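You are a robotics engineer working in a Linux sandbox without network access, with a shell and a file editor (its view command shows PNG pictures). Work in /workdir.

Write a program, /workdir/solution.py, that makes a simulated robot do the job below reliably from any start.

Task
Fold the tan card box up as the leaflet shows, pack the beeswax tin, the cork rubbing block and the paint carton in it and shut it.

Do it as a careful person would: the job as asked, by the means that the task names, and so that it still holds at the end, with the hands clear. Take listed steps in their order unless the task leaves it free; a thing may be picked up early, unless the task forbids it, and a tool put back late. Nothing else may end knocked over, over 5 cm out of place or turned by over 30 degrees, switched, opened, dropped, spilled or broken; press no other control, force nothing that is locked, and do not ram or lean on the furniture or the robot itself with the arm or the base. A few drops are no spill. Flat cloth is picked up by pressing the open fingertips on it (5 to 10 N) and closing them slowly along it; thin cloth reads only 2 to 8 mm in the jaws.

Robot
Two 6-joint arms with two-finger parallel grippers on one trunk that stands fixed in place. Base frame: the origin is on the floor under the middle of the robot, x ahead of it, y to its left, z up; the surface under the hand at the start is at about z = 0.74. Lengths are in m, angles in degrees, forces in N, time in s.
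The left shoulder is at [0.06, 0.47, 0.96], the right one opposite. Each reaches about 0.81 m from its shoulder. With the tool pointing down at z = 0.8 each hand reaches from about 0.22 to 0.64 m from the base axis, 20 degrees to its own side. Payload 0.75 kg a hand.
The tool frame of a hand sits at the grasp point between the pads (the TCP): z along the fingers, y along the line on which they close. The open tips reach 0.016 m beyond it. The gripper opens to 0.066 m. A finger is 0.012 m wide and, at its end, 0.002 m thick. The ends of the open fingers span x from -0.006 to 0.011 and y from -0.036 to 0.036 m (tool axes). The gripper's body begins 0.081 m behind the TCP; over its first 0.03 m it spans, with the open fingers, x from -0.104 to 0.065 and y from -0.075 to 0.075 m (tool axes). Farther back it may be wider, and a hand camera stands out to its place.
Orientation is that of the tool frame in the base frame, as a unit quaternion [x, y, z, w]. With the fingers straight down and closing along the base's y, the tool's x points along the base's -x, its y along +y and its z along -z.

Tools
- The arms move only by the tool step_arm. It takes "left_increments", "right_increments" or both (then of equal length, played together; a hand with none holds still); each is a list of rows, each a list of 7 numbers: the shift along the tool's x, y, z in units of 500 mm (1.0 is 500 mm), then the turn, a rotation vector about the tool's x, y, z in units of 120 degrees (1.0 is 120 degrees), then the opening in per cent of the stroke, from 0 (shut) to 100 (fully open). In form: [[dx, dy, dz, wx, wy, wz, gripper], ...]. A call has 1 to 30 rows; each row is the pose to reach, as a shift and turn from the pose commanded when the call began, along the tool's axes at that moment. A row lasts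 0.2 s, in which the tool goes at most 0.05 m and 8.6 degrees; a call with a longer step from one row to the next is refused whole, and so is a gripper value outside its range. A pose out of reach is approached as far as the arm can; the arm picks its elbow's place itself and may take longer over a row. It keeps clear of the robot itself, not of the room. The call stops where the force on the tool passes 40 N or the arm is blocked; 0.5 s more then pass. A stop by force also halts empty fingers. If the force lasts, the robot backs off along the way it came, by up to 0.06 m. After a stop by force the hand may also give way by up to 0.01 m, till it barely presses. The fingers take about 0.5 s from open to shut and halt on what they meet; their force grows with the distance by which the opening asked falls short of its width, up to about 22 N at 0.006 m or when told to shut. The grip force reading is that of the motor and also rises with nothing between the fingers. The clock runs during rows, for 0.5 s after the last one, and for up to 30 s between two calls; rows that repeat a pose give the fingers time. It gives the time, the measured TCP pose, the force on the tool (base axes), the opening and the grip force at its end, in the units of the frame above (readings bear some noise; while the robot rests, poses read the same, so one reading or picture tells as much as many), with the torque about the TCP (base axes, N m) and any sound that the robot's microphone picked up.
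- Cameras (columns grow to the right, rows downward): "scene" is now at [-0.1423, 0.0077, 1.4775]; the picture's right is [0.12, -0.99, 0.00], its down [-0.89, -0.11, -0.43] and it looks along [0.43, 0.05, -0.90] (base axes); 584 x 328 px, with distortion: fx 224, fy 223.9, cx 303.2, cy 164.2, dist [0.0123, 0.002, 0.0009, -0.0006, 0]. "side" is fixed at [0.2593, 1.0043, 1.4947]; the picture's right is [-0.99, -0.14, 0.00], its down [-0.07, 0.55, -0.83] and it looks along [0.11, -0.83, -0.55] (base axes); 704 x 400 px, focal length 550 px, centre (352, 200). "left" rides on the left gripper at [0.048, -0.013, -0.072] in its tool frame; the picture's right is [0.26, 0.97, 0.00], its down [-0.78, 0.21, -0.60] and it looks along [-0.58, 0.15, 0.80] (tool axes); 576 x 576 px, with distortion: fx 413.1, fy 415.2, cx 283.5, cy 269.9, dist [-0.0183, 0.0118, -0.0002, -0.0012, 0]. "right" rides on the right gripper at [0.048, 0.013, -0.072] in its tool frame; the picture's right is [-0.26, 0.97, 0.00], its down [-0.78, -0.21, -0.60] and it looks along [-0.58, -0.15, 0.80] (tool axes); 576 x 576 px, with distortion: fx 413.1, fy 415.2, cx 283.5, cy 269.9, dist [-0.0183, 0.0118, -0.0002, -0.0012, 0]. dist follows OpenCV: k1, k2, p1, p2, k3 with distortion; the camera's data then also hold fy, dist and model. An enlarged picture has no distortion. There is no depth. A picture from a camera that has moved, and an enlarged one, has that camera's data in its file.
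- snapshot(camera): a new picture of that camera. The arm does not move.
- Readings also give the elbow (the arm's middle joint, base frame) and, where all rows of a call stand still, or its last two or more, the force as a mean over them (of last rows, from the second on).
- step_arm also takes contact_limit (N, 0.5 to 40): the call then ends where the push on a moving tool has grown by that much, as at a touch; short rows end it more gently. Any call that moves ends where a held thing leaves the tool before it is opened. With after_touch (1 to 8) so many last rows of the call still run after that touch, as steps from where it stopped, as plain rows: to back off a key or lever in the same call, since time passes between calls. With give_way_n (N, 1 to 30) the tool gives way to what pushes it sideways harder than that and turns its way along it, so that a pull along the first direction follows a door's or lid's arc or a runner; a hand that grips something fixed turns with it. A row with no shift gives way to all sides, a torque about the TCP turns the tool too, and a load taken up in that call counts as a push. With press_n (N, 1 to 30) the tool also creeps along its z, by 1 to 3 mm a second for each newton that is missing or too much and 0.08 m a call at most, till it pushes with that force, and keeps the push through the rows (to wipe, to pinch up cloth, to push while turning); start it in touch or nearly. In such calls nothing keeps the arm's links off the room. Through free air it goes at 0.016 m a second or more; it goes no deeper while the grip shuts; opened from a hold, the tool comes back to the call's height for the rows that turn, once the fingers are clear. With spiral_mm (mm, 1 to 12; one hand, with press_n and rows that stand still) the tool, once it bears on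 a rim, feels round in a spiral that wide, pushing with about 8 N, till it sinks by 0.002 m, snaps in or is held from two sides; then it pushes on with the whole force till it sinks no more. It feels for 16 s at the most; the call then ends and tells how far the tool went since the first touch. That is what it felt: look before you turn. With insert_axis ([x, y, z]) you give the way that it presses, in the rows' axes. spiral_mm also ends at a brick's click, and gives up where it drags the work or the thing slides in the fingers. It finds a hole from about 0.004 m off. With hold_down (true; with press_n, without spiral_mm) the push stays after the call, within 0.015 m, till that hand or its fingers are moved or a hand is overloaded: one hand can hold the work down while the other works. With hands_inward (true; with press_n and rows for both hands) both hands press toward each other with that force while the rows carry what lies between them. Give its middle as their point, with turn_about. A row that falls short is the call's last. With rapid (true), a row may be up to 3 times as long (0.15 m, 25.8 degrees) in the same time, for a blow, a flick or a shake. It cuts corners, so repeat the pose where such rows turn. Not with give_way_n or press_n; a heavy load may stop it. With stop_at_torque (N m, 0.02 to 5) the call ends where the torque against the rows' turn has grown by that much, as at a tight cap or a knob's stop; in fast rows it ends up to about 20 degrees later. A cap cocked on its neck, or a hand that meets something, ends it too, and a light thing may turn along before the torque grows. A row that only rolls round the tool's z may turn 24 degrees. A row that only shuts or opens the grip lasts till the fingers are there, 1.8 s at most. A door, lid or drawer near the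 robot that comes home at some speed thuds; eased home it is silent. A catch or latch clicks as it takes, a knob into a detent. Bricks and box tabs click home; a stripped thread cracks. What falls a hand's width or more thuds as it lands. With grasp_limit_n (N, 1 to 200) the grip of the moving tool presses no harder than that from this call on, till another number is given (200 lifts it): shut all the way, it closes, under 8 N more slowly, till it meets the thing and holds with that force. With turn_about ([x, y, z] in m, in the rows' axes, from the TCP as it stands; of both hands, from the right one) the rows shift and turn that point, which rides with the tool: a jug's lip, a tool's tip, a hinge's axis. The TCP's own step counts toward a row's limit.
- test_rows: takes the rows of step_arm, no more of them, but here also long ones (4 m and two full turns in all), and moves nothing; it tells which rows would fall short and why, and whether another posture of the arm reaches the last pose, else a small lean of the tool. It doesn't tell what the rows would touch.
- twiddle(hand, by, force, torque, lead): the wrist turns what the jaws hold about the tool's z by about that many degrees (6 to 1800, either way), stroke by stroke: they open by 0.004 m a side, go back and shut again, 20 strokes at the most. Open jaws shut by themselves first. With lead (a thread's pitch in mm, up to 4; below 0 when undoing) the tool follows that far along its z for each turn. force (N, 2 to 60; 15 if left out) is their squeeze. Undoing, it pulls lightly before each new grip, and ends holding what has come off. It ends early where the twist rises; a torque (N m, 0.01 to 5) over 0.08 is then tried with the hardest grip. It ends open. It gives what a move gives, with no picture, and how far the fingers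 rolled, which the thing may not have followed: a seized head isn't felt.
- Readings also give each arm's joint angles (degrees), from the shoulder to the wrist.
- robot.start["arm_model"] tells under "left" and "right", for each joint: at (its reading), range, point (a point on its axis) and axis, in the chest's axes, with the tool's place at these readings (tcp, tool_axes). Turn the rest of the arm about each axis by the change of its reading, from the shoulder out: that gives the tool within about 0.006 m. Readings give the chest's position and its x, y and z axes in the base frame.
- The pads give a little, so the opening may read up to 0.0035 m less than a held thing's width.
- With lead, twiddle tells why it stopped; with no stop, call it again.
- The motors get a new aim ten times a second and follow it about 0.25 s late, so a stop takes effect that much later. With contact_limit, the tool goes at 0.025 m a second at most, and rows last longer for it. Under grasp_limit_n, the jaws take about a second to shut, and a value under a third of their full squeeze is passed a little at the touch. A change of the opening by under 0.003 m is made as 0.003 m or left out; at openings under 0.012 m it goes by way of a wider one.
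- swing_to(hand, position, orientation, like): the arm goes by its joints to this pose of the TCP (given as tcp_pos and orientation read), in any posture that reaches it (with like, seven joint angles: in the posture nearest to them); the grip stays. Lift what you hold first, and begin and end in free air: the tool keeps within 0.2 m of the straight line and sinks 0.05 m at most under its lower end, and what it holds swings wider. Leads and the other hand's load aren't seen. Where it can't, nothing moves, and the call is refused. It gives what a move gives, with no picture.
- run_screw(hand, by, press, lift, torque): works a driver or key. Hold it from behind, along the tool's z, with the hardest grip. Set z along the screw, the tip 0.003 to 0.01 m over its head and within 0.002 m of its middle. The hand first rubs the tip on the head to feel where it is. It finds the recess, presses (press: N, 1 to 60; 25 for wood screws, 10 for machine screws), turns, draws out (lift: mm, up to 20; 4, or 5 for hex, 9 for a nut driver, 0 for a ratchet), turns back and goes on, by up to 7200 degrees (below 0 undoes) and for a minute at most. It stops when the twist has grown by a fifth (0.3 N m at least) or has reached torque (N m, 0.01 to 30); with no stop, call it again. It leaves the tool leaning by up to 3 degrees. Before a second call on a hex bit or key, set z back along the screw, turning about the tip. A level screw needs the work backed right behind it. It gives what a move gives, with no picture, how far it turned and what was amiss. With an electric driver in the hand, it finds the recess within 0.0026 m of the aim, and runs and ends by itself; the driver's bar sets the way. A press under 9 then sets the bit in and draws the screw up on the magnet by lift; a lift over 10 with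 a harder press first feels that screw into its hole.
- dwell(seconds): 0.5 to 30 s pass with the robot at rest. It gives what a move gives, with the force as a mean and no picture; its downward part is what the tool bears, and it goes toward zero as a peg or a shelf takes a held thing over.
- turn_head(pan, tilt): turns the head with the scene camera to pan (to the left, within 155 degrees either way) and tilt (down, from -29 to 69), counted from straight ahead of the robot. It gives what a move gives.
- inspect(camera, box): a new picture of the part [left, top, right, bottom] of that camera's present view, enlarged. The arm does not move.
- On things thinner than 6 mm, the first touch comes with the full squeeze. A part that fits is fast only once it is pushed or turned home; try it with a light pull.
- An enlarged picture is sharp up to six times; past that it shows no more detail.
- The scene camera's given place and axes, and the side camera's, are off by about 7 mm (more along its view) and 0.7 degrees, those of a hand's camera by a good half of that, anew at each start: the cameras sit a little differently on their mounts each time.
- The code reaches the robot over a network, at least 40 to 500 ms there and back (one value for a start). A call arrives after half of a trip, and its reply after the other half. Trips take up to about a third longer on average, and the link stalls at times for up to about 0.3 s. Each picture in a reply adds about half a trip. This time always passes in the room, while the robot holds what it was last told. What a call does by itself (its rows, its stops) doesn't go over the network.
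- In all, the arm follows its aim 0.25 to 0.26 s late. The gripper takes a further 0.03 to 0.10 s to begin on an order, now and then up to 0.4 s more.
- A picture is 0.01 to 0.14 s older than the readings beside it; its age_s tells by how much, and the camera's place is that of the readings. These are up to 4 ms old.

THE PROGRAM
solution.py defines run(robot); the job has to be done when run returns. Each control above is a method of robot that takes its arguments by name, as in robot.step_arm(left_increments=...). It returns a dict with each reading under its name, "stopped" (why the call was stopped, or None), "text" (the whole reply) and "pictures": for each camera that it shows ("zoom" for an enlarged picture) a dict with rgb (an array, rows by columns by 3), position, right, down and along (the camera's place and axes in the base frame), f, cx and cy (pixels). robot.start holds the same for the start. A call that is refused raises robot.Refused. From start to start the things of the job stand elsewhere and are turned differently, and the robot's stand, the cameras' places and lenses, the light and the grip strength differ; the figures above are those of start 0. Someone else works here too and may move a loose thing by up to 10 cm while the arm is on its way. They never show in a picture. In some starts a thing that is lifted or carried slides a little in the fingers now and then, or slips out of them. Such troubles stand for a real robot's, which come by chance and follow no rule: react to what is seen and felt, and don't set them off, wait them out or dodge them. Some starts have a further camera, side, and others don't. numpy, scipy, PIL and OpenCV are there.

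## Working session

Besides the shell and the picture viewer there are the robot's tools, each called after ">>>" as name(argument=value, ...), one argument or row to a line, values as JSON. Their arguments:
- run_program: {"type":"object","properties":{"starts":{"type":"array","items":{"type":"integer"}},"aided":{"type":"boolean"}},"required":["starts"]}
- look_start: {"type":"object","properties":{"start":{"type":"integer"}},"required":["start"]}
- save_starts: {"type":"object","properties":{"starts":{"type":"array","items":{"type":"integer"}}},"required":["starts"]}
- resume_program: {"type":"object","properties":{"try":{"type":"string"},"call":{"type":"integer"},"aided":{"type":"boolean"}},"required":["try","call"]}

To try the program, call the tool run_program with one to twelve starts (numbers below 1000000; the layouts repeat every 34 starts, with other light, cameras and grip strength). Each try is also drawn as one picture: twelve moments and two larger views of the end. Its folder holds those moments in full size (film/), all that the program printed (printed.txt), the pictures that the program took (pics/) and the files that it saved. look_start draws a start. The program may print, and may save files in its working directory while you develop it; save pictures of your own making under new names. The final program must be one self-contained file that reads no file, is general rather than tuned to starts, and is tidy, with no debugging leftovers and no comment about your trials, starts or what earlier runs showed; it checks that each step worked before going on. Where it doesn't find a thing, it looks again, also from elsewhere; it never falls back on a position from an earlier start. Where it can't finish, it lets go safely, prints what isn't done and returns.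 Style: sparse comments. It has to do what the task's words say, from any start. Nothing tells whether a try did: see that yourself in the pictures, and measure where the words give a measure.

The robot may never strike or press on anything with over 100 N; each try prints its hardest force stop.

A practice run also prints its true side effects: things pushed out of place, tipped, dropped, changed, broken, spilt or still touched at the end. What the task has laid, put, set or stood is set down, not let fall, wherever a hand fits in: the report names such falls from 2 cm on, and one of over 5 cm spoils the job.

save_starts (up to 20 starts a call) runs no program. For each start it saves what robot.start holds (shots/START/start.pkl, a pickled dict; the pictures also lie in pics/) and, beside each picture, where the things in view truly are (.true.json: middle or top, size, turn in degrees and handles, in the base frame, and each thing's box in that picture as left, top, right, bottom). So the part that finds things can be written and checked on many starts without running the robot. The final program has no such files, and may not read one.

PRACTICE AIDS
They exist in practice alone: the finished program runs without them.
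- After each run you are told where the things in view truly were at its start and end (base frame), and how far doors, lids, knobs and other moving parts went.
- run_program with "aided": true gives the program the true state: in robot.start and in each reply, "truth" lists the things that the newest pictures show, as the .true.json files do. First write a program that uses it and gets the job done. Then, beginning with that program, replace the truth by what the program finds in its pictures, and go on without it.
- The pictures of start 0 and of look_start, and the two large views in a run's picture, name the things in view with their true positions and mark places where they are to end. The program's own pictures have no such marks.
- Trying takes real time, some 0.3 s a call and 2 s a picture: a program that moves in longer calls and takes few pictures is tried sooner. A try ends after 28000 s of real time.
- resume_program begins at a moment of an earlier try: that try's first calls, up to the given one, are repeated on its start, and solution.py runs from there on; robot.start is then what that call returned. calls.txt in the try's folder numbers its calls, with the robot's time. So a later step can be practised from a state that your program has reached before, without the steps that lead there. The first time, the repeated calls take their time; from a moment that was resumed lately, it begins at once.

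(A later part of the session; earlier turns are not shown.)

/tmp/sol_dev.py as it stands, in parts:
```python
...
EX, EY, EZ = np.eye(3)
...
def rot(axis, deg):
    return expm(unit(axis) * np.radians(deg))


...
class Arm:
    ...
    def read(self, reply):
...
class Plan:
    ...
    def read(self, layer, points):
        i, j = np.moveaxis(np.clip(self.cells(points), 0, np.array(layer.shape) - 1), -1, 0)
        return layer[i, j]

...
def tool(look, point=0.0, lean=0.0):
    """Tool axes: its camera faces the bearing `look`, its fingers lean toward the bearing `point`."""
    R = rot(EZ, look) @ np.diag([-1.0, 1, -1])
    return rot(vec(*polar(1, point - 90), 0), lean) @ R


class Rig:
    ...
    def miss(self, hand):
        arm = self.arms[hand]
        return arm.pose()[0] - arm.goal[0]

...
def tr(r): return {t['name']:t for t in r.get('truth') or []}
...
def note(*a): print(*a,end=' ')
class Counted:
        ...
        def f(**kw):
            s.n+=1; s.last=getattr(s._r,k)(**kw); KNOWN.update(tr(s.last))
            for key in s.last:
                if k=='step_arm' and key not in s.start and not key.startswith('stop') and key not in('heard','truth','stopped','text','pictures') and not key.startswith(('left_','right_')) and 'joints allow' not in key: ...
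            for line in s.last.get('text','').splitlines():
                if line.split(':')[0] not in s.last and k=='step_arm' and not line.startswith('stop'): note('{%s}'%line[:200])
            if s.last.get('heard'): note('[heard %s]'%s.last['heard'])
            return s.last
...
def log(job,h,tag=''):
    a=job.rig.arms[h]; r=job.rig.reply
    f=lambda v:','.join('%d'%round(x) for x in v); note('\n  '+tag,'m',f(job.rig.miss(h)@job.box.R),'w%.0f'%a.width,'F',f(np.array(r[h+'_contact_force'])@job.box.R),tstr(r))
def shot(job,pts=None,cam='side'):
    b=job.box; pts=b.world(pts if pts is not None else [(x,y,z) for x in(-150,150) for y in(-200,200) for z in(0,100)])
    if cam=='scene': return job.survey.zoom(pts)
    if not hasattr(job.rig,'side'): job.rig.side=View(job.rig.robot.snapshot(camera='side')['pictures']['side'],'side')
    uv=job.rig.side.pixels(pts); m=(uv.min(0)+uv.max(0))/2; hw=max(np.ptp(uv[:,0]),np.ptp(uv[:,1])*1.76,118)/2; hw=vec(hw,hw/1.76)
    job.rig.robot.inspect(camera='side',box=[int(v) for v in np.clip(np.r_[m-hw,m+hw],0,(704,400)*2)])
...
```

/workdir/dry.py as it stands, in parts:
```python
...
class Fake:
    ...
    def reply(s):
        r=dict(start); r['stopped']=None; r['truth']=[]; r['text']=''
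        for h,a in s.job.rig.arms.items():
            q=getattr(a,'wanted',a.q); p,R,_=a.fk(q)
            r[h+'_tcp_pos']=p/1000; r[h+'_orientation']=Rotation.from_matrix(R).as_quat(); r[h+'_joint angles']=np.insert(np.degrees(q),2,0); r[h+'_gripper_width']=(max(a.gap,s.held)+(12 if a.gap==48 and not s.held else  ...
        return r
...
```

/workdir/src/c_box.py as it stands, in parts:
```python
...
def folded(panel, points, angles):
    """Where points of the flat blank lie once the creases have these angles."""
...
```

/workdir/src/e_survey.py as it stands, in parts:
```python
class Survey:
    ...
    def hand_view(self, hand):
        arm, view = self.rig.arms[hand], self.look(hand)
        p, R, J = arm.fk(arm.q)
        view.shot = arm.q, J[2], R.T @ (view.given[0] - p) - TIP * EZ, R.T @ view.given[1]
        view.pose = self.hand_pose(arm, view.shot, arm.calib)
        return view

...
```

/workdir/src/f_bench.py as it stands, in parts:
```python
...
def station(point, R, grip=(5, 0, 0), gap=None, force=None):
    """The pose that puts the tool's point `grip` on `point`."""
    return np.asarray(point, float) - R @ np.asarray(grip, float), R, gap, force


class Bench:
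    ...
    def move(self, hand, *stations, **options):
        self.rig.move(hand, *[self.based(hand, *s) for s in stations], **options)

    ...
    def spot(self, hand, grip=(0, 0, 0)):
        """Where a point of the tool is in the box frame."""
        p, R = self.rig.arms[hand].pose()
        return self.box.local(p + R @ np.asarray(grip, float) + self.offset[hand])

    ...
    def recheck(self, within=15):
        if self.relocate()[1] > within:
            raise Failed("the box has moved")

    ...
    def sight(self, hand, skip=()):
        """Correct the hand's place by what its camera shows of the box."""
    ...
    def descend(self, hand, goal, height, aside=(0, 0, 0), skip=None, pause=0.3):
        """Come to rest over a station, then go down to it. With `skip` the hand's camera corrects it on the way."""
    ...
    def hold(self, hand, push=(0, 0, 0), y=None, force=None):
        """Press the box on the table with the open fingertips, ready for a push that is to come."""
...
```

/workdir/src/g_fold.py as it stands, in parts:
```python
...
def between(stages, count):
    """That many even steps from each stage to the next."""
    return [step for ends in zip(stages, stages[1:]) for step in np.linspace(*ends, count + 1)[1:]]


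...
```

```bash
cd /workdir && for r in 108_start1053 108_start1049 107_start1042 105_start1034; do grep -B2 -A1 "Trouble in folding the front" runs/$r/log.txt | cut -c1-150 | grep -o "= ([-0-9,.]*)\|box=[-0-9,]*" | tr '\n' ' '; echo; done; sed -n '237,250p' runs/108_start1053/calls.txt | cut -c1-220; grep -h -B1 "folding the front wall" runs/10[5-8]*/log.txt | grep "= .*inner" | sed -E 's/.* inner ([0-9]+\([0-9]+\)).*(WT=[0-9]+).*/\1 \2/' | cut -c1-14 | tr '\n' ';'; cat src/b_arm.py | sed -n '55,123p'
```

```text
box=377,60,2 = (376,54,1.7) box=378,56,2 
box=374,41,4 = (374,37,3.8) box=374,38,4 
box=383,39,2 = (380,34,1.9) box=384,34,2 
box=371,38,2 = (375,35,2.8) box=372,34,2 
237 492.3 s step_arm
238 494.2 s step_arm
239 495.6 s step_arm
240 496.5 s step_arm
241 496.8 s inspect
242 499.3 s step_arm
243 501.2 s step_arm
244 502.3 s step_arm
245 503.3 s step_arm
246 504.3 s step_arm
247 505.3 s step_arm
248 506.9 s step_arm
249 508.7 s step_arm
250 510.6 s step_arm
14(7) WT=7;14(9) WT=4;14(9) WT=4;14(10) WT=4;14(4) WT=8;55(47) WT=55;14(7) WT=6;14(8) WT=5;14(10) WT=3;14(3) WT=9;14(4) WT=8;14(10) WT=3;14(3) WT=9;14(7) WT=6;14(8) WT=5;14(8) WT=6;6(10) WT=3;14(9) WT=4;16(8) WT=4;12(9) WT=3;  = (377,48,1.;14(77) WT=8;8(72) WT=6;8(81) WT=8;75(81) WT=30;12(7) WT=3;16(9) WT=4;14(8) WT=5;14(8) WT=4;        d = c[:6].copy()
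        d[[1, 2, 4]] += c[6:9] * (lever[[1, 2, 4]] + (500, 290, 0)) / 1000
        p, R, J = self.fk(q + d)
        return p + TIP * R[:, 2], R, J

    def ik(self, tip, R, q):
        """Joint readings at which the fingertips truly lie at this pose, and the miss."""
        w = vec(1, 1, 1, 200, 200, 200)
        for _ in range(40):
            p, Q, J = self.true_fk(q)
            e = np.r_[tip - TIP * R[:, 2] - p + TIP * Q[:, 2], logm(R @ Q.T)] * w
            if np.abs(e).max() < 0.03:
                break
            J = J * w[:, None]
            step = np.linalg.solve(J.T @ J + 30 * np.eye(6), J.T @ e)
            q = q + step * min(1, 0.3 / np.abs(step).max())
            q = np.clip(q, self.range[:, 0] + 0.04, self.range[:, 1] - 0.04)
        return q, np.linalg.norm(e)

    def span(self, point):
        return np.linalg.norm((point - self.points[0])[:2])

    def bearing(self, point):
        x, y, _ = point - self.points[0]
        return np.degrees(np.arctan2(y, x))

    def reaches(self, tip, R):
        x, _, z = (tip + hull(STROKE) @ R.T).T
        if self.span(tip - 200 * R[:, 2]) > 588 or np.any((x < DECK[0]) & (z < DECK[1])):
            return False
        return self.ik(tip, R, self.q)[1] < 1

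    def read(self, reply):
        pos = vec(*reply[self.name + "_tcp_pos"]) * 1000
        R = Rotation.from_quat(reply[self.name + "_orientation"]).as_matrix()
        q = np.radians(reply[self.name + "_joint angles"])[self.USED]
        p, Q, J = self.fk(q)
        w = vec(20, 20, 20, 1600, 1600, 1600)
        e = np.r_[pos - p, logm(R @ Q.T)] * w
        A = np.vstack([J * w[:, None], np.eye(6) * 2000])
        self.q = q + np.linalg.lstsq(A, np.r_[e, np.zeros(6)], rcond=None)[0]
        self.reading = pos, R
        self.width = reply[self.name + "_gripper_width"] * 1000
        self.grip = reply[self.name + "_finger_force"]

    def pose(self):
        return self.true_fk(self.q)[:2]

    def lag(self, J, force=None):
        """By how much the joints stay behind their aims. Their friction grows with the load they bear."""
        torque = np.zeros(6) if force is None else J[:3].T @ force
        weight, borne = np.ones((2, 6))
        weight[1] = 0.36 + J[2, 1:3] @ (-0.0026, 0.0021)
        borne[1:3] = np.clip(np.abs(1 + torque[1:3] / (self.WEIGHT * J[2, 1:3])), 0.2, 1.5)
        return np.radians(weight * (self.way * borne * self.FRICTION + self.SAG)) + self.bias + torque / self.STIFFNESS

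    def aims(self, path):
        """Poses to command, so that the arm follows the path in spite of its friction."""
        q, out = self.q, []
        for tip, R, gap, force in path:
            nxt, miss = self.ik(tip, R, q)
            if miss > (12 if tip[2] < TABLE + 90 else 60):
                raise Failed("the %s hand can't reach %s" % (self.name, tip.round()))
            self.way = np.clip(self.way + (nxt - q) / np.radians(0.15), -1, 1)
            q, J = nxt, self.fk(nxt)[2]
            out.append((*self.fk(q + self.lag(J, force))[:2], gap))
        self.wanted = q
        return out
```

```bash
cd /workdir && cat exp.py; cat build.py; ls runs/108_start1053/ck_23* runs/108_start1049/ck_3*
```

```text
def experiment(job,at):
    job.carry_on() if at else job.work()
"""build.py exp.py [run checkpoint] : assemble a development solution.py"""
import sys,glob,pickle,base64
src=''.join(open(f).read() for f in sorted(glob.glob('/workdir/src/*.py')))
state=None
if len(sys.argv)>3:
    run=glob.glob(f'/workdir/runs/{sys.argv[2]}*')[0]
    ck=pickle.load(open(f'{run}/ck_{sys.argv[3]}.pkl','rb')); state=base64.b64encode(pickle.dumps(ck)).decode()
    print('try',run.split('/')[-1],'call',ck['calls'])
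open('/workdir/solution.py','w').write(src+'\nSTATE=%r\n'%state+open('/workdir/devkit.py').read()+open(sys.argv[1]).read())
runs/108_start1049/ck_304.pkl
runs/108_start1049/ck_319.pkl
runs/108_start1049/ck_340.pkl
runs/108_start1049/ck_35.pkl
runs/108_start1049/ck_360.pkl
runs/108_start1049/ck_385.pkl
runs/108_start1053/ck_236.pkl
```

```bash
cd /workdir && cat > x3.py <<'E'
def experiment(job,at):
    self=job
    def rolled(front, top, inner, along, lean, gap, force, off=0):
        angles, way = {"front": front, "top": top, "inner": inner}, front + top + inner
        corner = folded("inner", (0, 188.7, -off), angles)
        point = corner - min(12, max(corner[2] - 2, 0)) * (rot(EX, 25 - lean) @ EZ) + off * EY
        push = rot(EX, way) @ (EZ - EY * (way < 50)) * force
        tip = 5 * EX - (gap / 2 + np.interp(way, (150, 200), (1.5, 0))) * EY
        return station(point, rot(EX, -lean) @ tool(0), tip, gap, push)
    def both(tag):
        log(job,'left',tag); f=lambda v:','.join('%d'%round(x) for x in v)
        t=tr(job.rig.reply).get('tan card box')
        note('| R m',f(job.rig.miss('right')@job.box.R),'F',f(np.array(job.rig.reply['right_contact_force'])@job.box.R),'tip',job.spot('left',(5,-1.5,0)))
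    s0=(0,job.angles['top'],job.angles['inner'],32,42,0)
    print(job.offset,job.box)
    self.hold("right", -5 * EY); both('held')
    self.recheck()
    self.descend("left", rolled(*s0,0,9), 40, 10 * EY); both('off9')
    v=job.survey.hand_view('left'); off=job.offset['left'].copy(); job.sight('left',('inner','top')); job.offset['left']=off
    for o in (5,3,1,-1,-2):
        self.move('left',rolled(*s0,2.5*(o<2),o),rolled(*s0,2.5*(o<2),o)); both('off%d'%o)
        if o in(5,1): shot(job,[(x,y,z) for x in(-30,30) for y in(150,220) for z in(0,40)])
    shot(job,[(x,y,z) for x in(-30,30) for y in(150,220) for z in(0,40)],'scene'); both('end')
E
python3 build.py x3.py 108_start1049 272
```

```text
try 108_start1049 call 272
```

>>> resume_program(
  try="108_start1049",
  call=272,
  aided=true,
)

```text
start 1049: the program ran to its end; ended at 575 s after 23 calls; force stops 0; side effects: kit is still touched; kit inner is still touched; picture: runs/109_start1049/film.png
truly, at the start (base frame, m): tan card box middle [0.339, -0.152, 0.741], turned -157.0 degrees; beeswax tin middle [0.589, -0.223, 0.75], turned 36.0 degrees; tan card box inside top [0.339, -0.153, 0.743], turned -157.0 degrees; cork rubbing block middle [0.564, -0.119, 0.75], turned -104.0 degrees; paint carton middle [0.438, 0.11, 0.75], turned 106.0 degrees; tan card box left front ear middle [0.403, -0.003, 0.741], turned to -0.0 degrees (shut 90.0, open 0.0); tan card box inner wall middle [0.275, 0.002, 0.741], turned to -0.0 degrees (shut 90.0, open 0.0); tan card box wall top middle [0.285, -0.023, 0.741], turned to -0.0 degrees (shut 90.0, open 0.0); tan card box front wall middle [0.296, -0.049, 0.741], turned to -0.0 degrees (shut 90.0, open 0.0); tan card box back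 wall middle [0.382, -0.254, 0.741], turned to -0.0 degrees (shut 90.0, open 0.0); tan card box right back ear middle [0.274, -0.299, 0.741], turned to 0.0 degrees (shut 90.0, open 0.0); tan card box right side middle [0.232, -0.196, 0.741], turned to 0.0 degrees (shut 90.0, open 0.0); tan card box left back ear middle [0.488, -0.209, 0.741], turned to 0.0 degrees (shut 90.0, open 0.0); tan card box lid middle [0.422, -0.352, 0.741], turned to 0.0 degrees (shut 90.0, open 0.0); tan card box left side middle [0.446, -0.107, 0.741], turned to 0.0 degrees (shut 90.0, open 0.0); tan card box right lid wing middle [0.326, -0.396, 0.741], turned to 0.0 degrees (shut 90.0, open 0.0)
truly, at the end (base frame, m): tan card box middle [0.375, 0.039, 0.741], turned -176.0 degrees; beeswax tin middle [0.589, -0.223, 0.75], turned 36.0 degrees; tan card box inside top [0.375, 0.037, 0.743], turned -176.0 degrees; cork rubbing block middle [0.57, -0.108, 0.75], turned -105.0 degrees; paint carton middle [0.582, 0.182, 0.75], turned 120.0 degrees; tan card box inner wall middle [0.364, 0.205, 0.746], turned to 7.8 degrees (shut 90.0, open 0.0); tan card box wall top middle [0.366, 0.178, 0.742], turned to 1.8 degrees (shut 90.0, open 0.0); tan card box back wall middle [0.382, -0.072, 0.742], turned to 0.2 degrees (shut 90.0, open 0.0); tan card box front wall middle [0.368, 0.15, 0.741], turned to -0.1 degrees (shut 90.0, open 0.0); tan card box left side middle [0.467, 0.045, 0.766], turned to 87.1 degrees (shut 90.0, open 0.0); tan card box right side middle [0.283, 0.033, 0.766], turned to 88.7 degrees (shut 90.0, open 0.0); tan card box left back ear middle [0.48, -0.065, 0.766], turned to -11.9 degrees (shut 90.0, open 0.0); tan card box right back ear middle [0.282, -0.077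, 0.766], turned to -16.6 degrees (shut 90.0, open 0.0); tan card box left front ear middle [0.433, 0.128, 0.767], turned to 85.5 degrees (shut 90.0, open 0.0); tan card box right front ear middle [0.307, 0.119, 0.767], turned to 87.3 degrees (shut 90.0, open 0.0); tan card box lid middle [0.389, -0.178, 0.742], turned to -0.2 degrees (shut 90.0, open 0.0)
truly, parts that move: tan card box left front ear turns from 90 (shut) to 0 (open) degrees: -0 at the start, -27.5 to 144.3 on the way, 85.5 at the end; tan card box inner wall turns from 90 (shut) to 0 (open) degrees: -0 at the start, -0.2 to 24 on the way, 7.8 at the end; tan card box wall top turns from 90 (shut) to 0 (open) degrees: -0 at the start, -0 to 16.5 on the way, 1.8 at the end; tan card box front wall turns from 90 (shut) to 0 (open) degrees: -0 at the start, -0.2 to 0.2 on the way, -0.1 at the end; tan card box back wall turns from 90 (shut) to 0 (open) degrees: -0 at the start, -0.3 to 0.2 on the way, 0.2 at the end; tan card box right back ear turns from 90 (shut) to 0 (open) degrees: 0 at the start, -35.8 to 0.1 on the way, -16.6 at the end; tan card box right side turns from 90 (shut) to 0 (open) degrees: 0 at the start, 0 to 148.5 on the way, 88.7 at the end; tan card box left back ear turns from 90 (shut) to 0 (open) degrees: 0 at the start, -27.5 to 0.1 on the way, -11.9 at the end
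{'left': array([ 1.5, -2.6,  0.9]), 'right': array([0., 0., 0.])} (374,37,3.8)

  held m 0,0,-2 w66 F 6,-3,-2 box=374,39,4 LS=87 RS=89 LFE=86 RFE=87 LBE=-12 RBE=-17 WT=3 | R m 0,1,2 F 6,-2,19 tip [-33.1 364.8 228.8] 
  off9 m 2,0,0 w0 F 3,1,3 IW=9 | R m 0,1,2 F 0,-6,16 tip [  1.8 198.4   1.2] sight 5 [ 0.8  0.8 -0.1] 
  off5 m -1,-2,0 w0 F -3,3,-5  | R m 0,1,2 F 0,-6,16 tip [ -1.2 191.1   1.7] 
  off3 m -1,-2,0 w0 F -1,2,-5  | R m 0,1,2 F 1,-5,17 tip [ -1.  188.5   2.5] 
  off1 m 0,-3,1 w0 F -1,8,-3  | R m 0,1,2 F 1,-5,17 tip [  0.3 184.2   3.1] 
  off-1 m 1,0,1 w0 F -9,11,7 box=375,39,4 | R m 0,1,2 F 1,-6,18 tip [  1.  184.1   3.5] 
  off-2 m 1,1,-1 w0 F -7,16,8 WT=2 IW=8 | R m 0,1,2 F 0,-6,17 tip [  1.1 184.1   1.5] 
  end m 1,1,-1 w0 F -7,16,8  | R m 0,1,2 F 0,-6,17 tip [  1.1 184.1   1.5] 
DONE
clock 575 real 36 cpu 1
```

```bash
cd /workdir && cat > /tmp/e.py <<'E'
s=open('/workdir/x3.py').read()
s=s[:s.index('    self.descend(')]+'''    st=[(0,job.angles['top'],job.angles['inner'],32,42,0,2.5),(44,12,16,32,42,10,2.5)]
    self.descend("left", rolled(*s0,0,5), 40, 10 * EY); both('off5')
    P=[rolled(*st[0],o) for o in(1,-2,-2)]+[rolled(*s) for s in between(st,6)]
    print([p[0].round() for p in P])
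    try:
        self.move('left',*P[:4]); both('r4')
        for k in range(4,9): self.move('left',P[k]); both('r%d'%(k+1))
    except Failed: print(job.rig.reply['stopped']); both('stop')
'''
open('/workdir/x3.py','w').write(s)
E
python3 /tmp/e.py; python3 build.py x3.py 108_start1049 272
```

```text
try 108_start1049 call 272
```

>>> resume_program(
  try="108_start1049",
  call=272,
  aided=true,
)

```text
start 1049: the program ran to its end; ended at 574 s after 16 calls; force stops 0; side effects: kit is still touched; kit inner is still touched; picture: runs/110_start1049/film.png
truly, at the start (base frame, m): tan card box middle [0.339, -0.152, 0.741], turned -157.0 degrees; beeswax tin middle [0.589, -0.223, 0.75], turned 36.0 degrees; tan card box inside top [0.339, -0.153, 0.743], turned -157.0 degrees; cork rubbing block middle [0.564, -0.119, 0.75], turned -104.0 degrees; paint carton middle [0.438, 0.11, 0.75], turned 106.0 degrees; tan card box left front ear middle [0.403, -0.003, 0.741], turned to -0.0 degrees (shut 90.0, open 0.0); tan card box inner wall middle [0.275, 0.002, 0.741], turned to -0.0 degrees (shut 90.0, open 0.0); tan card box wall top middle [0.285, -0.023, 0.741], turned to -0.0 degrees (shut 90.0, open 0.0); tan card box front wall middle [0.296, -0.049, 0.741], turned to -0.0 degrees (shut 90.0, open 0.0); tan card box back wall middle [0.382, -0.254, 0.741], turned to -0.0 degrees (shut 90.0, open 0.0); tan card box right back ear middle [0.274, -0.299, 0.741], turned to 0.0 degrees (shut 90.0, open 0.0); tan card box right side middle [0.232, -0.196, 0.741], turned to 0.0 degrees (shut 90.0, open 0.0); tan card box left back ear middle [0.488, -0.209, 0.741], turned to 0.0 degrees (shut 90.0, open 0.0); tan card box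 lid middle [0.422, -0.352, 0.741], turned to 0.0 degrees (shut 90.0, open 0.0); tan card box left side middle [0.446, -0.107, 0.741], turned to 0.0 degrees (shut 90.0, open 0.0); tan card box right lid wing middle [0.326, -0.396, 0.741], turned to 0.0 degrees (shut 90.0, open 0.0)
truly, at the end (base frame, m): tan card box middle [0.375, 0.036, 0.741], turned -176.0 degrees; beeswax tin middle [0.589, -0.223, 0.75], turned 36.0 degrees; tan card box inside top [0.375, 0.034, 0.743], turned -176.0 degrees; cork rubbing block middle [0.57, -0.108, 0.75], turned -105.0 degrees; paint carton middle [0.582, 0.182, 0.75], turned 120.0 degrees; tan card box inner wall middle [0.366, 0.17, 0.802], turned to 20.5 degrees (shut 90.0, open 0.0); tan card box wall top middle [0.366, 0.162, 0.776], turned to 14.7 degrees (shut 90.0, open 0.0); tan card box back wall middle [0.382, -0.075, 0.742], turned to 0.2 degrees (shut 90.0, open 0.0); tan card box front wall middle [0.368, 0.141, 0.757], turned to 39.8 degrees (shut 90.0, open 0.0); tan card box left side middle [0.467, 0.042, 0.766], turned to 87.1 degrees (shut 90.0, open 0.0); tan card box right side middle [0.283, 0.03, 0.766], turned to 88.7 degrees (shut 90.0, open 0.0); tan card box left front ear middle [0.432, 0.126, 0.767], turned to 85.5 degrees (shut 90.0, open 0.0); tan card box left back ear middle [0.48, -0.067, 0.766], turned to -11.9 degrees (shut 90.0, open 0.0); tan card box right front ear middle [0.306, 0.116, 0.767], turned to 87.2 degrees (shut 90.0, open 0.0); tan card box right back ear middle [0.282, -0.08, 0.766], turned to -16.6 degrees (shut 90.0, open 0.0); tan card box lid middle [0.389, -0.181, 0.742], turned to -0.2 degrees (shut 90.0, open 0.0)
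truly, parts that move: tan card box left front ear turns from 90 (shut) to 0 (open) degrees: -0 at the start, -0 to 85.6 on the way, 85.5 at the end; tan card box inner wall turns from 90 (shut) to 0 (open) degrees: -0 at the start, -0 to 21.2 on the way, 20.5 at the end; tan card box wall top turns from 90 (shut) to 0 (open) degrees: -0 at the start, -0 to 15.3 on the way, 14.7 at the end; tan card box front wall turns from 90 (shut) to 0 (open) degrees: -0 at the start, -0 to 39.8 on the way, 39.8 at the end; tan card box back wall turns from 90 (shut) to 0 (open) degrees: -0 at the start, -0 to 0.2 on the way, 0.2 at the end; tan card box right back ear turns from 90 (shut) to 0 (open) degrees: 0 at the start, -16.6 to 0 on the way, -16.6 at the end; tan card box right side turns from 90 (shut) to 0 (open) degrees: 0 at the start, 0 to 88.7 on the way, 88.7 at the end; tan card box left back ear turns from 90 (shut) to 0 (open) degrees: 0 at the start, -12 to 0 on the way, -11.9 at the end
{'left': array([ 1.5, -2.6,  0.9]), 'right': array([0., 0., 0.])} (374,37,3.8)

  held m 0,0,-2 w66 F 6,-3,-2 box=374,39,4 LS=87 RS=89 LFE=86 RFE=87 LBE=-12 RBE=-17 WT=3 | R m 0,1,2 F 6,-2,19 tip [-33.1 364.8 228.8] 
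  off5 m -1,-1,-1 w0 F 4,0,-2 IW=9 | R m 0,1,2 F 0,-5,17 tip [ -0.9 192.2   1.5] [array([  5., 188.,   1.]), array([  5., 184.,   1.]), array([  5., 184.,   1.]), array([  5., 184.,  12.]), array([  5., 179.,  26.]), array([  5., 173.,  39.]), array([  5., 164.,  50.]), array([  5., 154.,  61.]), array([  5., 143.,  69.])]

  r4 m 2,-3,2 w2 F 8,-2,-9 box=375,36,4 FW=4 WT=7 IW=12 | R m 1,0,2 F 0,-6,18 tip [  2.  179.5  14.5] 
  r5 m 1,-3,2 w2 F 8,-3,-9 FW=10 WT=10 IW=15 | R m 1,0,2 F 1,-5,17 tip [  0.8 175.3  28.8] 
  r6 m 0,-3,1 w5 F -1,3,-8 FW=14 WT=14 IW=19 | R m 1,0,2 F 0,-6,18 tip [  0.3 169.1  40.8] 
  r7 m 0,-2,1 w5 F 0,2,-8 FW=21 WT=15 IW=20 | R m 1,0,2 F 1,-5,18 tip [  0.4 161.2  52.2] 
  r8 m 1,-1,1 w8 F -1,2,-7 FW=29 IW=21 | R m 1,0,2 F 2,-6,17 tip [  0.7 151.9  62.5] 
  r9 m 1,-2,2 w8 F 1,2,-8 FW=39 | R m 1,0,2 F 0,-5,18 tip [  1.1 139.9  72. ] 
DONE
clock 574 real 35 cpu 1
```

```bash
cd /workdir; ls; wc -l src/*.py; cat src/i_run.py
```

```text
006_start1.fit
006_start4.fit
build.py
dev.py
devkit.py
dry.py
dryall.sh
e1.py
ed.py
exp.py
final.py
geo.py
kin.py
kin_c.py
last.sh
lib.py
lib0.py
m.png
m1.png
m7.png
mont.py
old
p.sh
pics
q.sh
rect.py
rect_raw.png
runs
shots
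solution.py
src
src_bak_0030
start0
sysid.py
sysid2.py
sysid3.py
sysid4.py
sysid5.py
t1.py
t10.py
t11.py
t12.py
t13.py
t14.py
t15.py
t16.py
t17.py
t18.py
t19.py
t2.py
t20.py
t21.py
t22.py
t23.py
t24.py
t25.py
t26.py
t27.py
t28.py
t29.py
t3.py
t30.py
t31.py
t32.py
t33.py
t4.py
t5.py
t6.py
t7.py
t8.py
t9.py
tab.py
vis0.py
vm.py
x1.py
x2.py
x3.py
   86 src/a_base.py
  123 src/b_arm.py
  115 src/c_box.py
  184 src/c_vision.py
  139 src/d_rig.py
  160 src/e_survey.py
  233 src/f_bench.py
  283 src/g_fold.py
  312 src/h_pack.py
  131 src/i_run.py
 1766 total


class Job(Packer):
    def __init__(self, robot):
        super().__init__(robot)
        self.done = []
        self.roomy = False

    def tries(self, name):
        return self.done.count(name)

    def is_shut(self):
        return all(self.angles[name] == angle for name, angle in SHUT.items())

    def fold_step(self):
        """The first step of the leaflet that is still to do: its name, how often it may be tried, and the step."""
        angles = self.angles

        def raised(name):
            if angles[name] < 9:
                return "lifting the " + name, 16, lambda: self.pry(name)
            return "folding the " + name, 6, lambda: self.raise_panel(name)

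        if angles["front"] < 80:
            for side in ("near side", "far side"):
                fair = 86 if self.tries("folding the " + side) < 3 else 70
                if angles[side] < (55 if self.tries("folding the near front ear") else fair):
                    return raised(side)
            for ear in ("near front ear", "far front ear"):
                if angles[ear] < 77:
                    return "folding the " + ear, 4, lambda: self.fold_ear(ear)
            for side in ("near side", "far side"):
                if angles[side] < (87, 84, 0)[self.tries("squaring the " + side)]:
                    return "squaring the " + side, 2, lambda: self.square_side(side)
            missed = angles["front"] < 14 and self.done[-1:] == ["folding the front wall"]
            if missed or angles["front"] + angles["top"] + angles["inner"] < 9:
                return "lifting the inner wall", 16, lambda: self.pry("inner")
            return "folding the front wall", 6, self.fold_front
        if self.tries("seating the front wall") < (1 if self.rig.clicks > 1 else 2):
            return "seating the front wall", 2, self.seat_front
        for ear in ("near back ear", "far back ear"):
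            if angles[ear] < 75:
                return "folding the " + ear, 4, lambda: self.fold_ear(ear)
        for name, least in (("near wing", 85), ("far wing", 85), ("flap", 71)):
            if angles[name] < least and (angles[name] < least - 8 or self.tries("folding the " + name) < 3):
                return raised(name)
        return None

    def room_step(self):
        """What has to be done so that the box lies where the hands can fold it."""
        place = self.folding_place()
        x, y, _ = place.local(self.box.o)
        astray = abs(x) > 9 or not -15 < y < 30 or abs(self.box.yaw) > 5
        if astray or not self.roomy:
            self.find_items()
            for item in self.in_the_way():
                if self.tries("moving aside the " + item.name) < 5:
                    return "moving aside the " + item.name, 5, lambda: self.put_aside(item)
            self.roomy = True
        if astray and self.done[-3:] != ["moving the box to fold it"] * 3:
            return "moving the box to fold it", 60, lambda: self.drag(place)
        return None

    def pack_step(self):
        if self.box.apart(PACKING_PLACE) > 20 and self.tries("moving the box to pack it") < 5:
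            return "moving the box to pack it", 5, lambda: self.drag(PACKING_PLACE)
        self.find_items()
        loose = [item for item in self.found() if not (item.stowed and self.inside(item))]
        loose.sort(key=lambda item: self.distance(item.place))
        for item in loose:
            for hand, _, goal in self.grasps(item, item.place, self.relief(item)):
                return "packing the " + item.name, 6, lambda: self.pack(item, hand, goal)
        loose = [item for item in loose if not self.inside(item)]
        for item in sorted(loose, key=lambda item: self.tries("fetching the " + item.name)):
            return "fetching the " + item.name, 8, lambda: self.bring_near(item)
        for item in self.items:
            if not (item.place or item.stowed):
                return "finding the " + item.name, 2, lambda: self.wait(3)
        return None

    def next_step(self):
        if not self.tries("shutting the lid"):
            step = self.fold_step()
            step = self.room_step() or step if step else self.pack_step()
            if step:
                return step
        return None if self.is_shut() else ("shutting the lid", 5, self.shut)

    def work(self):
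        self.park(*HANDS)
        self.calibrate()
        self.carry_on()

    def carry_on(self):
        while True:
            stage(self)
            step = self.next_step()
            if step is None:
                return
            name, limit, act = step
            self.done.append(name)
            if self.tries(name) > limit:
                raise Failed(name + " doesn't succeed")
            note('\n>>', name)
            try:
                act()
                self.park(*HANDS)
                self.trouble = None
            except (Failed, self.rig.robot.Refused) as trouble:
                print("Trouble in %s: %s" % (name, trouble))
                self.roomy, self.trouble = False, trouble
                self.withdraw()
            self.review()

    def undone(self):
        steps = ["folding the box"] if not self.tries("shutting the lid") and self.fold_step() else []
        steps += ["packing the " + item.name for item in self.items
                  if not (self.inside(item) if item.place else item.stowed)]
        return steps if self.is_shut() else steps + ["shutting the lid"]


def run(robot):
    job = Job(robot)
    try:
        job.work()
    except Exception as trouble:
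        print("Giving up: %s" % trouble)
        with suppress(Failed, robot.Refused):
            job.withdraw()
            job.park(*HANDS)
    print("Not done: " + ", ".join(job.undone()) if job.undone() else "The box is folded, packed and shut.")
```

```bash
cd /workdir; cat src/g_fold.py
```

```text
# For the panels that are raised off the table: the hand, the point of the edge that it takes,
# the bearing of its camera, and how far the panel is bent so that it springs back to its place.
LIFTS = {
    "near side": ("left", (-140.3, 66), 90, 149), "far side": ("left", (140.3, 66), 90, 154),
    "inner": ("left", (0, 188.7), 0, None),
    "near wing": ("right", (-127.7, -250), -90, 150), "far wing": ("right", (127.7, -250), -90, 150),
    "flap": ("right", (0, -337.5), 0, 129)}
LOCKED = {"front": 89, "top": 86, "inner": 94}
SHUT = {"back": 88, "lid": 91, "flap": 88}


def sprung(bend):
    """The angle to which a crease springs back after it was held at this one."""
    return 0.63 * (bend - 7.5)


def between(stages, count):
    """That many even steps from each stage to the next."""
    return [step for ends in zip(stages, stages[1:]) for step in np.linspace(*ends, count + 1)[1:]]


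class Folder(Bench):
    def __init__(self, robot):
        super().__init__(robot)
        self.bends = {}

    def bend_for(self, name, usual):
        """How far to bend a crease: farther than last time, if that proved too little."""
        short = sprung(usual) - self.angles[name]
        more = np.clip(short / 0.63, 0, 10) if short < 25 else 0
        self.bends[name] = min(self.bends[name] + more, usual + 15) if name in self.bends else usual
        return self.bends[name]

    def pry(self, panel):
        """One fingertip stands beside the crease while the other drags the panel's edge up."""
        (hand, edge, look, _), out = LIFTS[panel], CREASES[panel][1]
        arm, upright, angle = self.rig.arms[hand], tool(-abs(look)), 44 if panel == "inner" else 40
        press, squeeze = (27, 12) if panel == "near side" else (23, 9)
        edge, half = vec(*edge, 0), vec(0, np.sign(upright[:, 1] @ out) / 2, 0)
        outer, inner, down = 5 * EX + STROKE * half, 5 * EX - STROKE * half, -press * EZ

        def leaned(by):
            return rot(np.cross(out, EZ), by) @ upright

        def lifted(a, wider, lift=0, force=None):
            span = folded(panel, edge, {panel: a}) - edge + chord - CARD * EZ
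            gap, lean = np.linalg.norm(span), np.degrees(np.arctan2(span[2], span @ out))
            point = foot + lift * EZ - 6 * out * (1 if lift else min(a / 20, 1))
            return station(point, leaned(lean), 5 * EX - gap * half, min(gap + wider, STROKE), force)

        self.doubt(panel, [0, *range(14, 34, 2)])
        spot, self.offset[hand][2] = edge + 3 * out, 0
        self.descend(hand, station(spot + 7 * EZ, leaned(-4.5), outer, STROKE), 68, skip=())
        self.move(hand, station(spot - 2 * EZ, leaned(-4.5), outer, force=-5 * EZ), step=3)
        if self.spot(hand, outer)[2] > 10:
            raise Failed("something lies beside the %s" % panel)
        self.offset[hand][2] = -self.spot(hand, outer)[2]
        tips(self, hand, 'land', out)
        self.move(hand, station(spot - STROKE * out + 2 * EZ, leaned(-2.6), inner, force=down))
        self.move(hand, *[(None, None, 48, down)] * 6, grasp_limit_n=squeeze)
        tips(self, hand, 'shut', out)
        foot, chord = self.spot(hand, 5 * EX - arm.width * half) * (1, 1, 0) + 2 * EZ, arm.width * out
        self.move(hand, *[lifted(a, -12, 0, down - 5 * out) for a in np.r_[2:10:3, 12:angle + 1:4]])
        log(self, hand, 'up from %.0f ff%.0f' % (chord @ out, arm.grip))
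        if arm.grip > 2:
            self.wait(6)
            self.angles[panel] = 19
            self.doubt(panel, range(0, 34, 2))
            self.move(hand, lifted(angle, 0, 1), lifted(angle, 0, 5), lifted(0.75 * angle, 8, 8),
                      lifted(0.5 * angle, 8, 13), grasp_limit_n=200)
        tip = self.spot(hand)
        self.move(hand, (tip + 10 * out + 15 * EZ,), (tip + 20 * out + 50 * EZ, leaned(5)), grasp_limit_n=200)

    def swept(self, name, angle, force=0, off=0):
        """The outer finger's pad under a panel's edge, later its tip on the panel's face."""
        (hand, edge, look, _), out = LIFTS[name], CREASES[name][1]
        edge, axis = vec(*edge, -off), np.cross(out, EZ)
        lean = np.interp(angle, (25, 60), (4, 16)) if out[0] < 0 else 16
        if angle < 84 - lean:
            corner = folded(name, edge, {name: angle})
            point = corner - min(12, max(corner[2] - 1, 0)) * (rot(axis, -lean - 6) @ EZ) + off * out
        else:
            point = folded(name, edge - 12 * out, {name: angle})
        R = rot(axis, -lean) @ tool(look, -look, 15 * (look != 0))
        push = rot(axis, angle) @ (EZ - out * (angle < 45)) * force
        return station(point, R, (5 * (look == 0), np.sign(R[:, 1] @ out) * STROKE / 2, 0), STROKE, push)

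    def raise_panel(self, name):
        (hand, _, _, usual), (parent, out, _) = LIFTS[name], CREASES[name]
        start, over = self.angles[name], self.bend_for(name, usual)
        self.doubt(name, np.r_[0:76:2, 76:112])
        self.hold(other(hand), -3 * out, y=-162 if parent == "lid" else None)
        self.recheck()
        self.descend(hand, self.swept(name, start, off=4 + start / 20), 45)
        self.move(hand, *[self.swept(name, a, 4) for a in np.r_[start:over:9, over]])
        self.rig.insist(hand, self.box.R @ rot(np.cross(out, EZ), over) @ EZ, 4)
        self.wait(12)
        log(self, hand, 'held')
        self.angles[name] = sprung(over)
        for ear in carried_by(name)[1:]:
            self.angles[ear] = -18
            self.doubt(ear, range(-48, 1, 2))
        self.move(hand, *[self.swept(name, a, off=3) for a in np.linspace(over - 10, 0.5 * over - 3, 8)])
        self.rise(hand, 40)

    def square_side(self, name):
        start = min(self.angles[name], 80) - 4
        self.doubt(name, range(60, 105, 1))
        self.hold("right")
        self.recheck()
        self.descend("left", self.swept(name, start, off=6), 45)
        self.move("left", *[self.swept(name, a, 1) for a in np.linspace(start, 101, 6)])
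        log(self, "left", 'pushed')
        self.move("left", *[self.swept(name, a, off=3) for a in (85, 75)])
        self.rise("left", 45)

    def fold_ear(self, name):
        """Push low on the ear, so that it folds and its side does not."""
        side, out, distance = CREASES[name]
        s, way = CREASES[side][1][0], out[1]
        hand, over = "left" if way > 0 else "right", self.bend_for(name, 147)
        upright, slope = tool(90 * way, -90 * way, 18), self.angles[side]

        def pushed(a, off=0, lift=0):
            point = folded(name, (106 * s, way * (distance + 44), -off), {side: slope, name: a})
            lean = np.interp(a, (60, 130), (min(95 - slope, 16) if s > 0 else 7, -22))
            point[2] = 16 + lift + max(0, -lean) * 0.2
            gap = np.interp(a, (0, 40, 90, 125), (62, 40, 40, 12))
            return station(point, rot(EY, s * lean) @ upright, (10, -s * way * gap / 2, 0), gap)

        self.doubt(side, range(60, 105, 1))
        self.doubt(name, range(-48, 112, 3))
        self.hold(other(hand))
        self.recheck()
        start = min(self.angles[name], 60) - 3
        self.descend(hand, pushed(start, 12), 64, skip=(name,), pause=0.75)
        self.move(hand, *[pushed(a) for a in np.linspace(start, over, 15)])
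        self.wait(10)
        log(self, hand, 'held')
        self.angles[name] = sprung(over)
        self.move(hand, *[pushed(a, 3) for a in np.linspace(over - 10, 75, 6)], pushed(75, 3, 55))

    def fold_front(self):
        """Roll the front wall, its top and the inner wall over the ears in one sweep.
        The finger stays near the creases till the top has folded, and only then moves out for leverage."""
        def rolled(front, top, inner, along, lean, gap, force, off=0):
            angles, way = {"front": front, "top": top, "inner": inner}, front + top + inner
            if way < 115 - lean:
                corner = folded("inner", (0, 188.7, -off), angles)
                point = corner - min(12, max(corner[2] - 2, 0)) * (rot(EX, 25 - lean) @ EZ) + off * EY
            else:
                point = folded("inner", (0, 142.4 + along, -off), angles)
            push = rot(EX, way) @ (EZ - EY * (way < 50)) * force
            tip = 5 * EX - (gap / 2 + np.interp(way, (150, 200), (1.5, 0))) * EY
            return station(point, rot(EX, -lean) @ tool(0), tip, gap, push)

        def propped(front, height, gap, force):
            point = folded("front", (0, 86.6 + height, 0), {"front": front})
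            return station(point, rot(EX, -42) @ tool(0), (5, gap / 2, 0), gap, -2 * EY - force * EZ)

        front, top, inner = [self.angles[name] for name in LOCKED]
        tuck = [(90, 92, 24, 36, 8, 46, 4), (90, 97, 58, 38, -8, 27, 3)]
        if front + top + inner < 100:
            stages = [(front * (front > 20), top, inner, 32, 42, 0, 2.5),
                      (max(front, 44), max(top, 12), max(inner, 16), 32, 42, 10, 2.5), (66, 12, 16, 24, 38, 50, 2.5),
                      (86, 14, 16, 20, 34, 56, 3), (88, 50, 16, 22, 28, 56, 4), (88, 74, 16, 30, 18, 47, 4)]
            first, path = rolled(*stages[0][:6], 0, 5), [rolled(*stages[0], off) for off in (1, -2, -2)]
            path += [rolled(*s) for s in between(stages + tuck, 6)]
        else:
            # Half rolled already: the outer finger props the front wall while the inner one presses by the ridge.
            stages = [(front - 14, 44, 60, 0), (89, 42, 60, 0), (89, 43, 18, 0), (89, 34, 18, 12)]
            first, path = propped(*stages[0]), [propped(*s) for s in between(stages, 6)]
            path += [rolled(*s) for s in between([(90, 97, 16, 17, 36, 29, 6), *tuck], 6)]
        sprung_back = [dict(zip(LOCKED, a)) for a in product((42, 51), range(4, 60, 7), (55, 65, 75))]
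        early = [dict(zip(LOCKED, a)) for a in product(range(0, 57, 4), (3, 12, 30, 50), (3, 8, 14, 22)) if inner < 40]
        self.doubt("front", sprung_back + early)
        self.hold("right", -5 * EY)
        self.recheck()
        self.descend("left", first, 40, 10 * EY)
        self.move("left", *path)
        log(self, "left", 'inner')
        self.angles.update(LOCKED)
        self.doubts = []
        self.doubt("front", [LOCKED] + sprung_back + early)
        self.lock_front()

    def lock_front(self):
        """Pinch the inner wall against the front wall, low down, and draw its tabs into the slots."""
        R = rot(EX, 8) @ tool(0)
        self.move("left", station((0, 74, 12), R, gap=31, force=-3 * EZ))
        for gap in (20, 14):
            self.move("left", *[station((0, 88.5 - gap / 2, 13), R, gap=gap, force=2 * EY)] * 3)
        self.move("left", *[station((0, 83.5, 13), R, gap=0)] * 3)
        log(self, "left", 'shut g%.0f' % self.rig.arms["left"].grip)
        if self.rig.arms["left"].width < 14:
            self.move("left", *[station((0, 83.5, 13 - d), R, force=-3 * d * EZ) for d in (1, 2, 3, 4, 5, 6, 6)],
                      grasp_limit_n=11)
        tip = self.spot("left")
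        self.move("left", (tip,), (tip,), (tip, None, self.rig.arms["left"].width + 20), (tip,), grasp_limit_n=200)
        log(self, "left", 'open')
        self.rise("left", 80)

    def seat_front(self):
        R = tool(90, -90, 8)
        self.descend("left", (vec(0, 83, 60), R, 50, None), 30)
        self.move("left", *[(vec(0, 83, 51.5), R, None, -f * EZ) for f in (5, 12, 20, 27, 27)], step=4)
        log(self, "left", 'pressed')
        self.angles.update({name: 89 for name in CREASES if "side" in name or "front ear" in name})
        self.rise("left", 50)

    def lift_lid(self):
        """Raise the lid by its flap, with a slight pull that keeps it in line with the back wall."""
        flap = self.angles["flap"]

        def pinched(back, gap, off=0):
            point = folded("flap", (0, -317 - off, CARD / 2), {"back": back, "lid": min(back, 3), "flap": flap})
            pull = rot(EX, -back) @ EY * -min(back / 10, 3)
            return station(point, rot(EX, 90 - 0.8 * back - flap) @ tool(0), gap=gap, force=pull * (gap == 0))

        self.descend("right", pinched(0, 32), 40, -10 * EY)
        self.move("right", *[pinched(0, 0)] * 5, grasp_limit_n=8)
        self.move("right", *[pinched(a, 0) for a in np.r_[2:55:4]])
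        log(self, "right", 'lifted')
        if self.rig.arms["right"].width < 1.2:
            raise Failed("the flap isn't in the fingers")
        self.wait(3)
        self.move("right", *[pinched(a, 0) for a in np.linspace(50, 28, 7)])
        self.move("right", *[pinched(28, 30)] * 3, pinched(28, 30, 40), grasp_limit_n=200)
        self.angles.update(back=24, lid=0)
        log(self, "right", 'let go')

    def behind(self, back, lid, along=None, force=0, off=0):
        """The right hand's fingertips on the outside of the lid, that far from its crease."""
        along = np.interp(lid, (30, 80), (100, 116)) if along is None else along
        point = folded("lid", (0, -135.5 - along, -off), {"back": back, "lid": lid})
        return station(point, tool(-90, 90, 35), (10 * (back + lid < 125), 0, 0), 0, rot(EX, -back - lid) @ EZ * force)

    def stand_back_wall(self):
        """Get under the lid and stand it up, then run down it and push the back wall home."""
        back, lid = self.angles["back"], self.angles["lid"]
        half = max(0.75 * (90 - lid), back)
        stages = [(back - 4, lid, 144, 0), (half, 95 - half, 144, 0), (half, 95 - half, 0, 1), (90, 0, -4, 4)]
        self.move("right", self.behind(back, lid, 250), step=40, turn=8)
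        self.move("right", self.behind(back, lid, 235, off=45), self.behind(back, lid, 144, off=45))
        log(self, "right", 'under')
        self.move("right", *[self.behind(*s) for s in between(stages, 8)])
        log(self, "right", 'stood')
        self.wait(6)

    def shut(self):
        """The right hand swings the lid. The left one stands on the front wall, as a ramp for the flap."""
        def guide(lean, sway, lift=-1, force=13):
            return station((0, 83, 52 + lift), rot(EY, sway) @ rot(EX, -lean) @ tool(0), (5, 6, 0), 12, -force * EZ)

        self.doubt("back", [SHUT] + [{"back": b, "lid": a} for b, a in product(range(0, 91, 8), range(0, 78, 7))])
        self.descend("left", guide(56, -8, 7, 0), 40, skip=())
        self.move("left", guide(56, -8), step=3)
        log(self, "left", 'stands')
        if self.angles["back"] + self.angles["lid"] < 15:
            self.lift_lid()
        self.stand_back_wall()
        lid = min(self.angles["lid"], 60)
        stages = (90, lid, 0, 3), (90, max(lid, 30), 100, 2), (90, 64, 111, 2)
        self.move("right", *[self.behind(*s) for s in between(stages, 9)])
        log(self, "right", 'lid64')
        # The ramp rears up and tucks the flap in. It sways sideways all the while, so that friction can't jam the flap.
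        course = (56, -8, 64), (43, -3, 62), (30, 2, 61), (31, 6, 67), (33, 9, 73), (35, 12, 79)
        for ends in zip(course, course[1:]):
            part = between(ends, 5)
            self.move_together({"left": [guide(lean, sway) for lean, sway, _ in part],
                                "right": [self.behind(90, a, force=4) for _, _, a in part]})
            log(self, "right", 'lid%d' % part[-1][2])
            if self.rig.miss("right")[2] > 9:
                raise Failed("the lid sticks")
        tip = self.spot("left")
        self.move("left", (tip + 6 * EZ,), (tip + vec(0, 5, 13),), (tip + vec(0, 20, 25),), (tip + vec(0, 60, 70),))
        self.move("right", *[self.behind(90, a, force=6) for a in (82, 85, 88, 91)])
        log(self, "right", 'down')
        self.wait(10)
        self.angles.update(SHUT)
        self.rise("right", 60)
```

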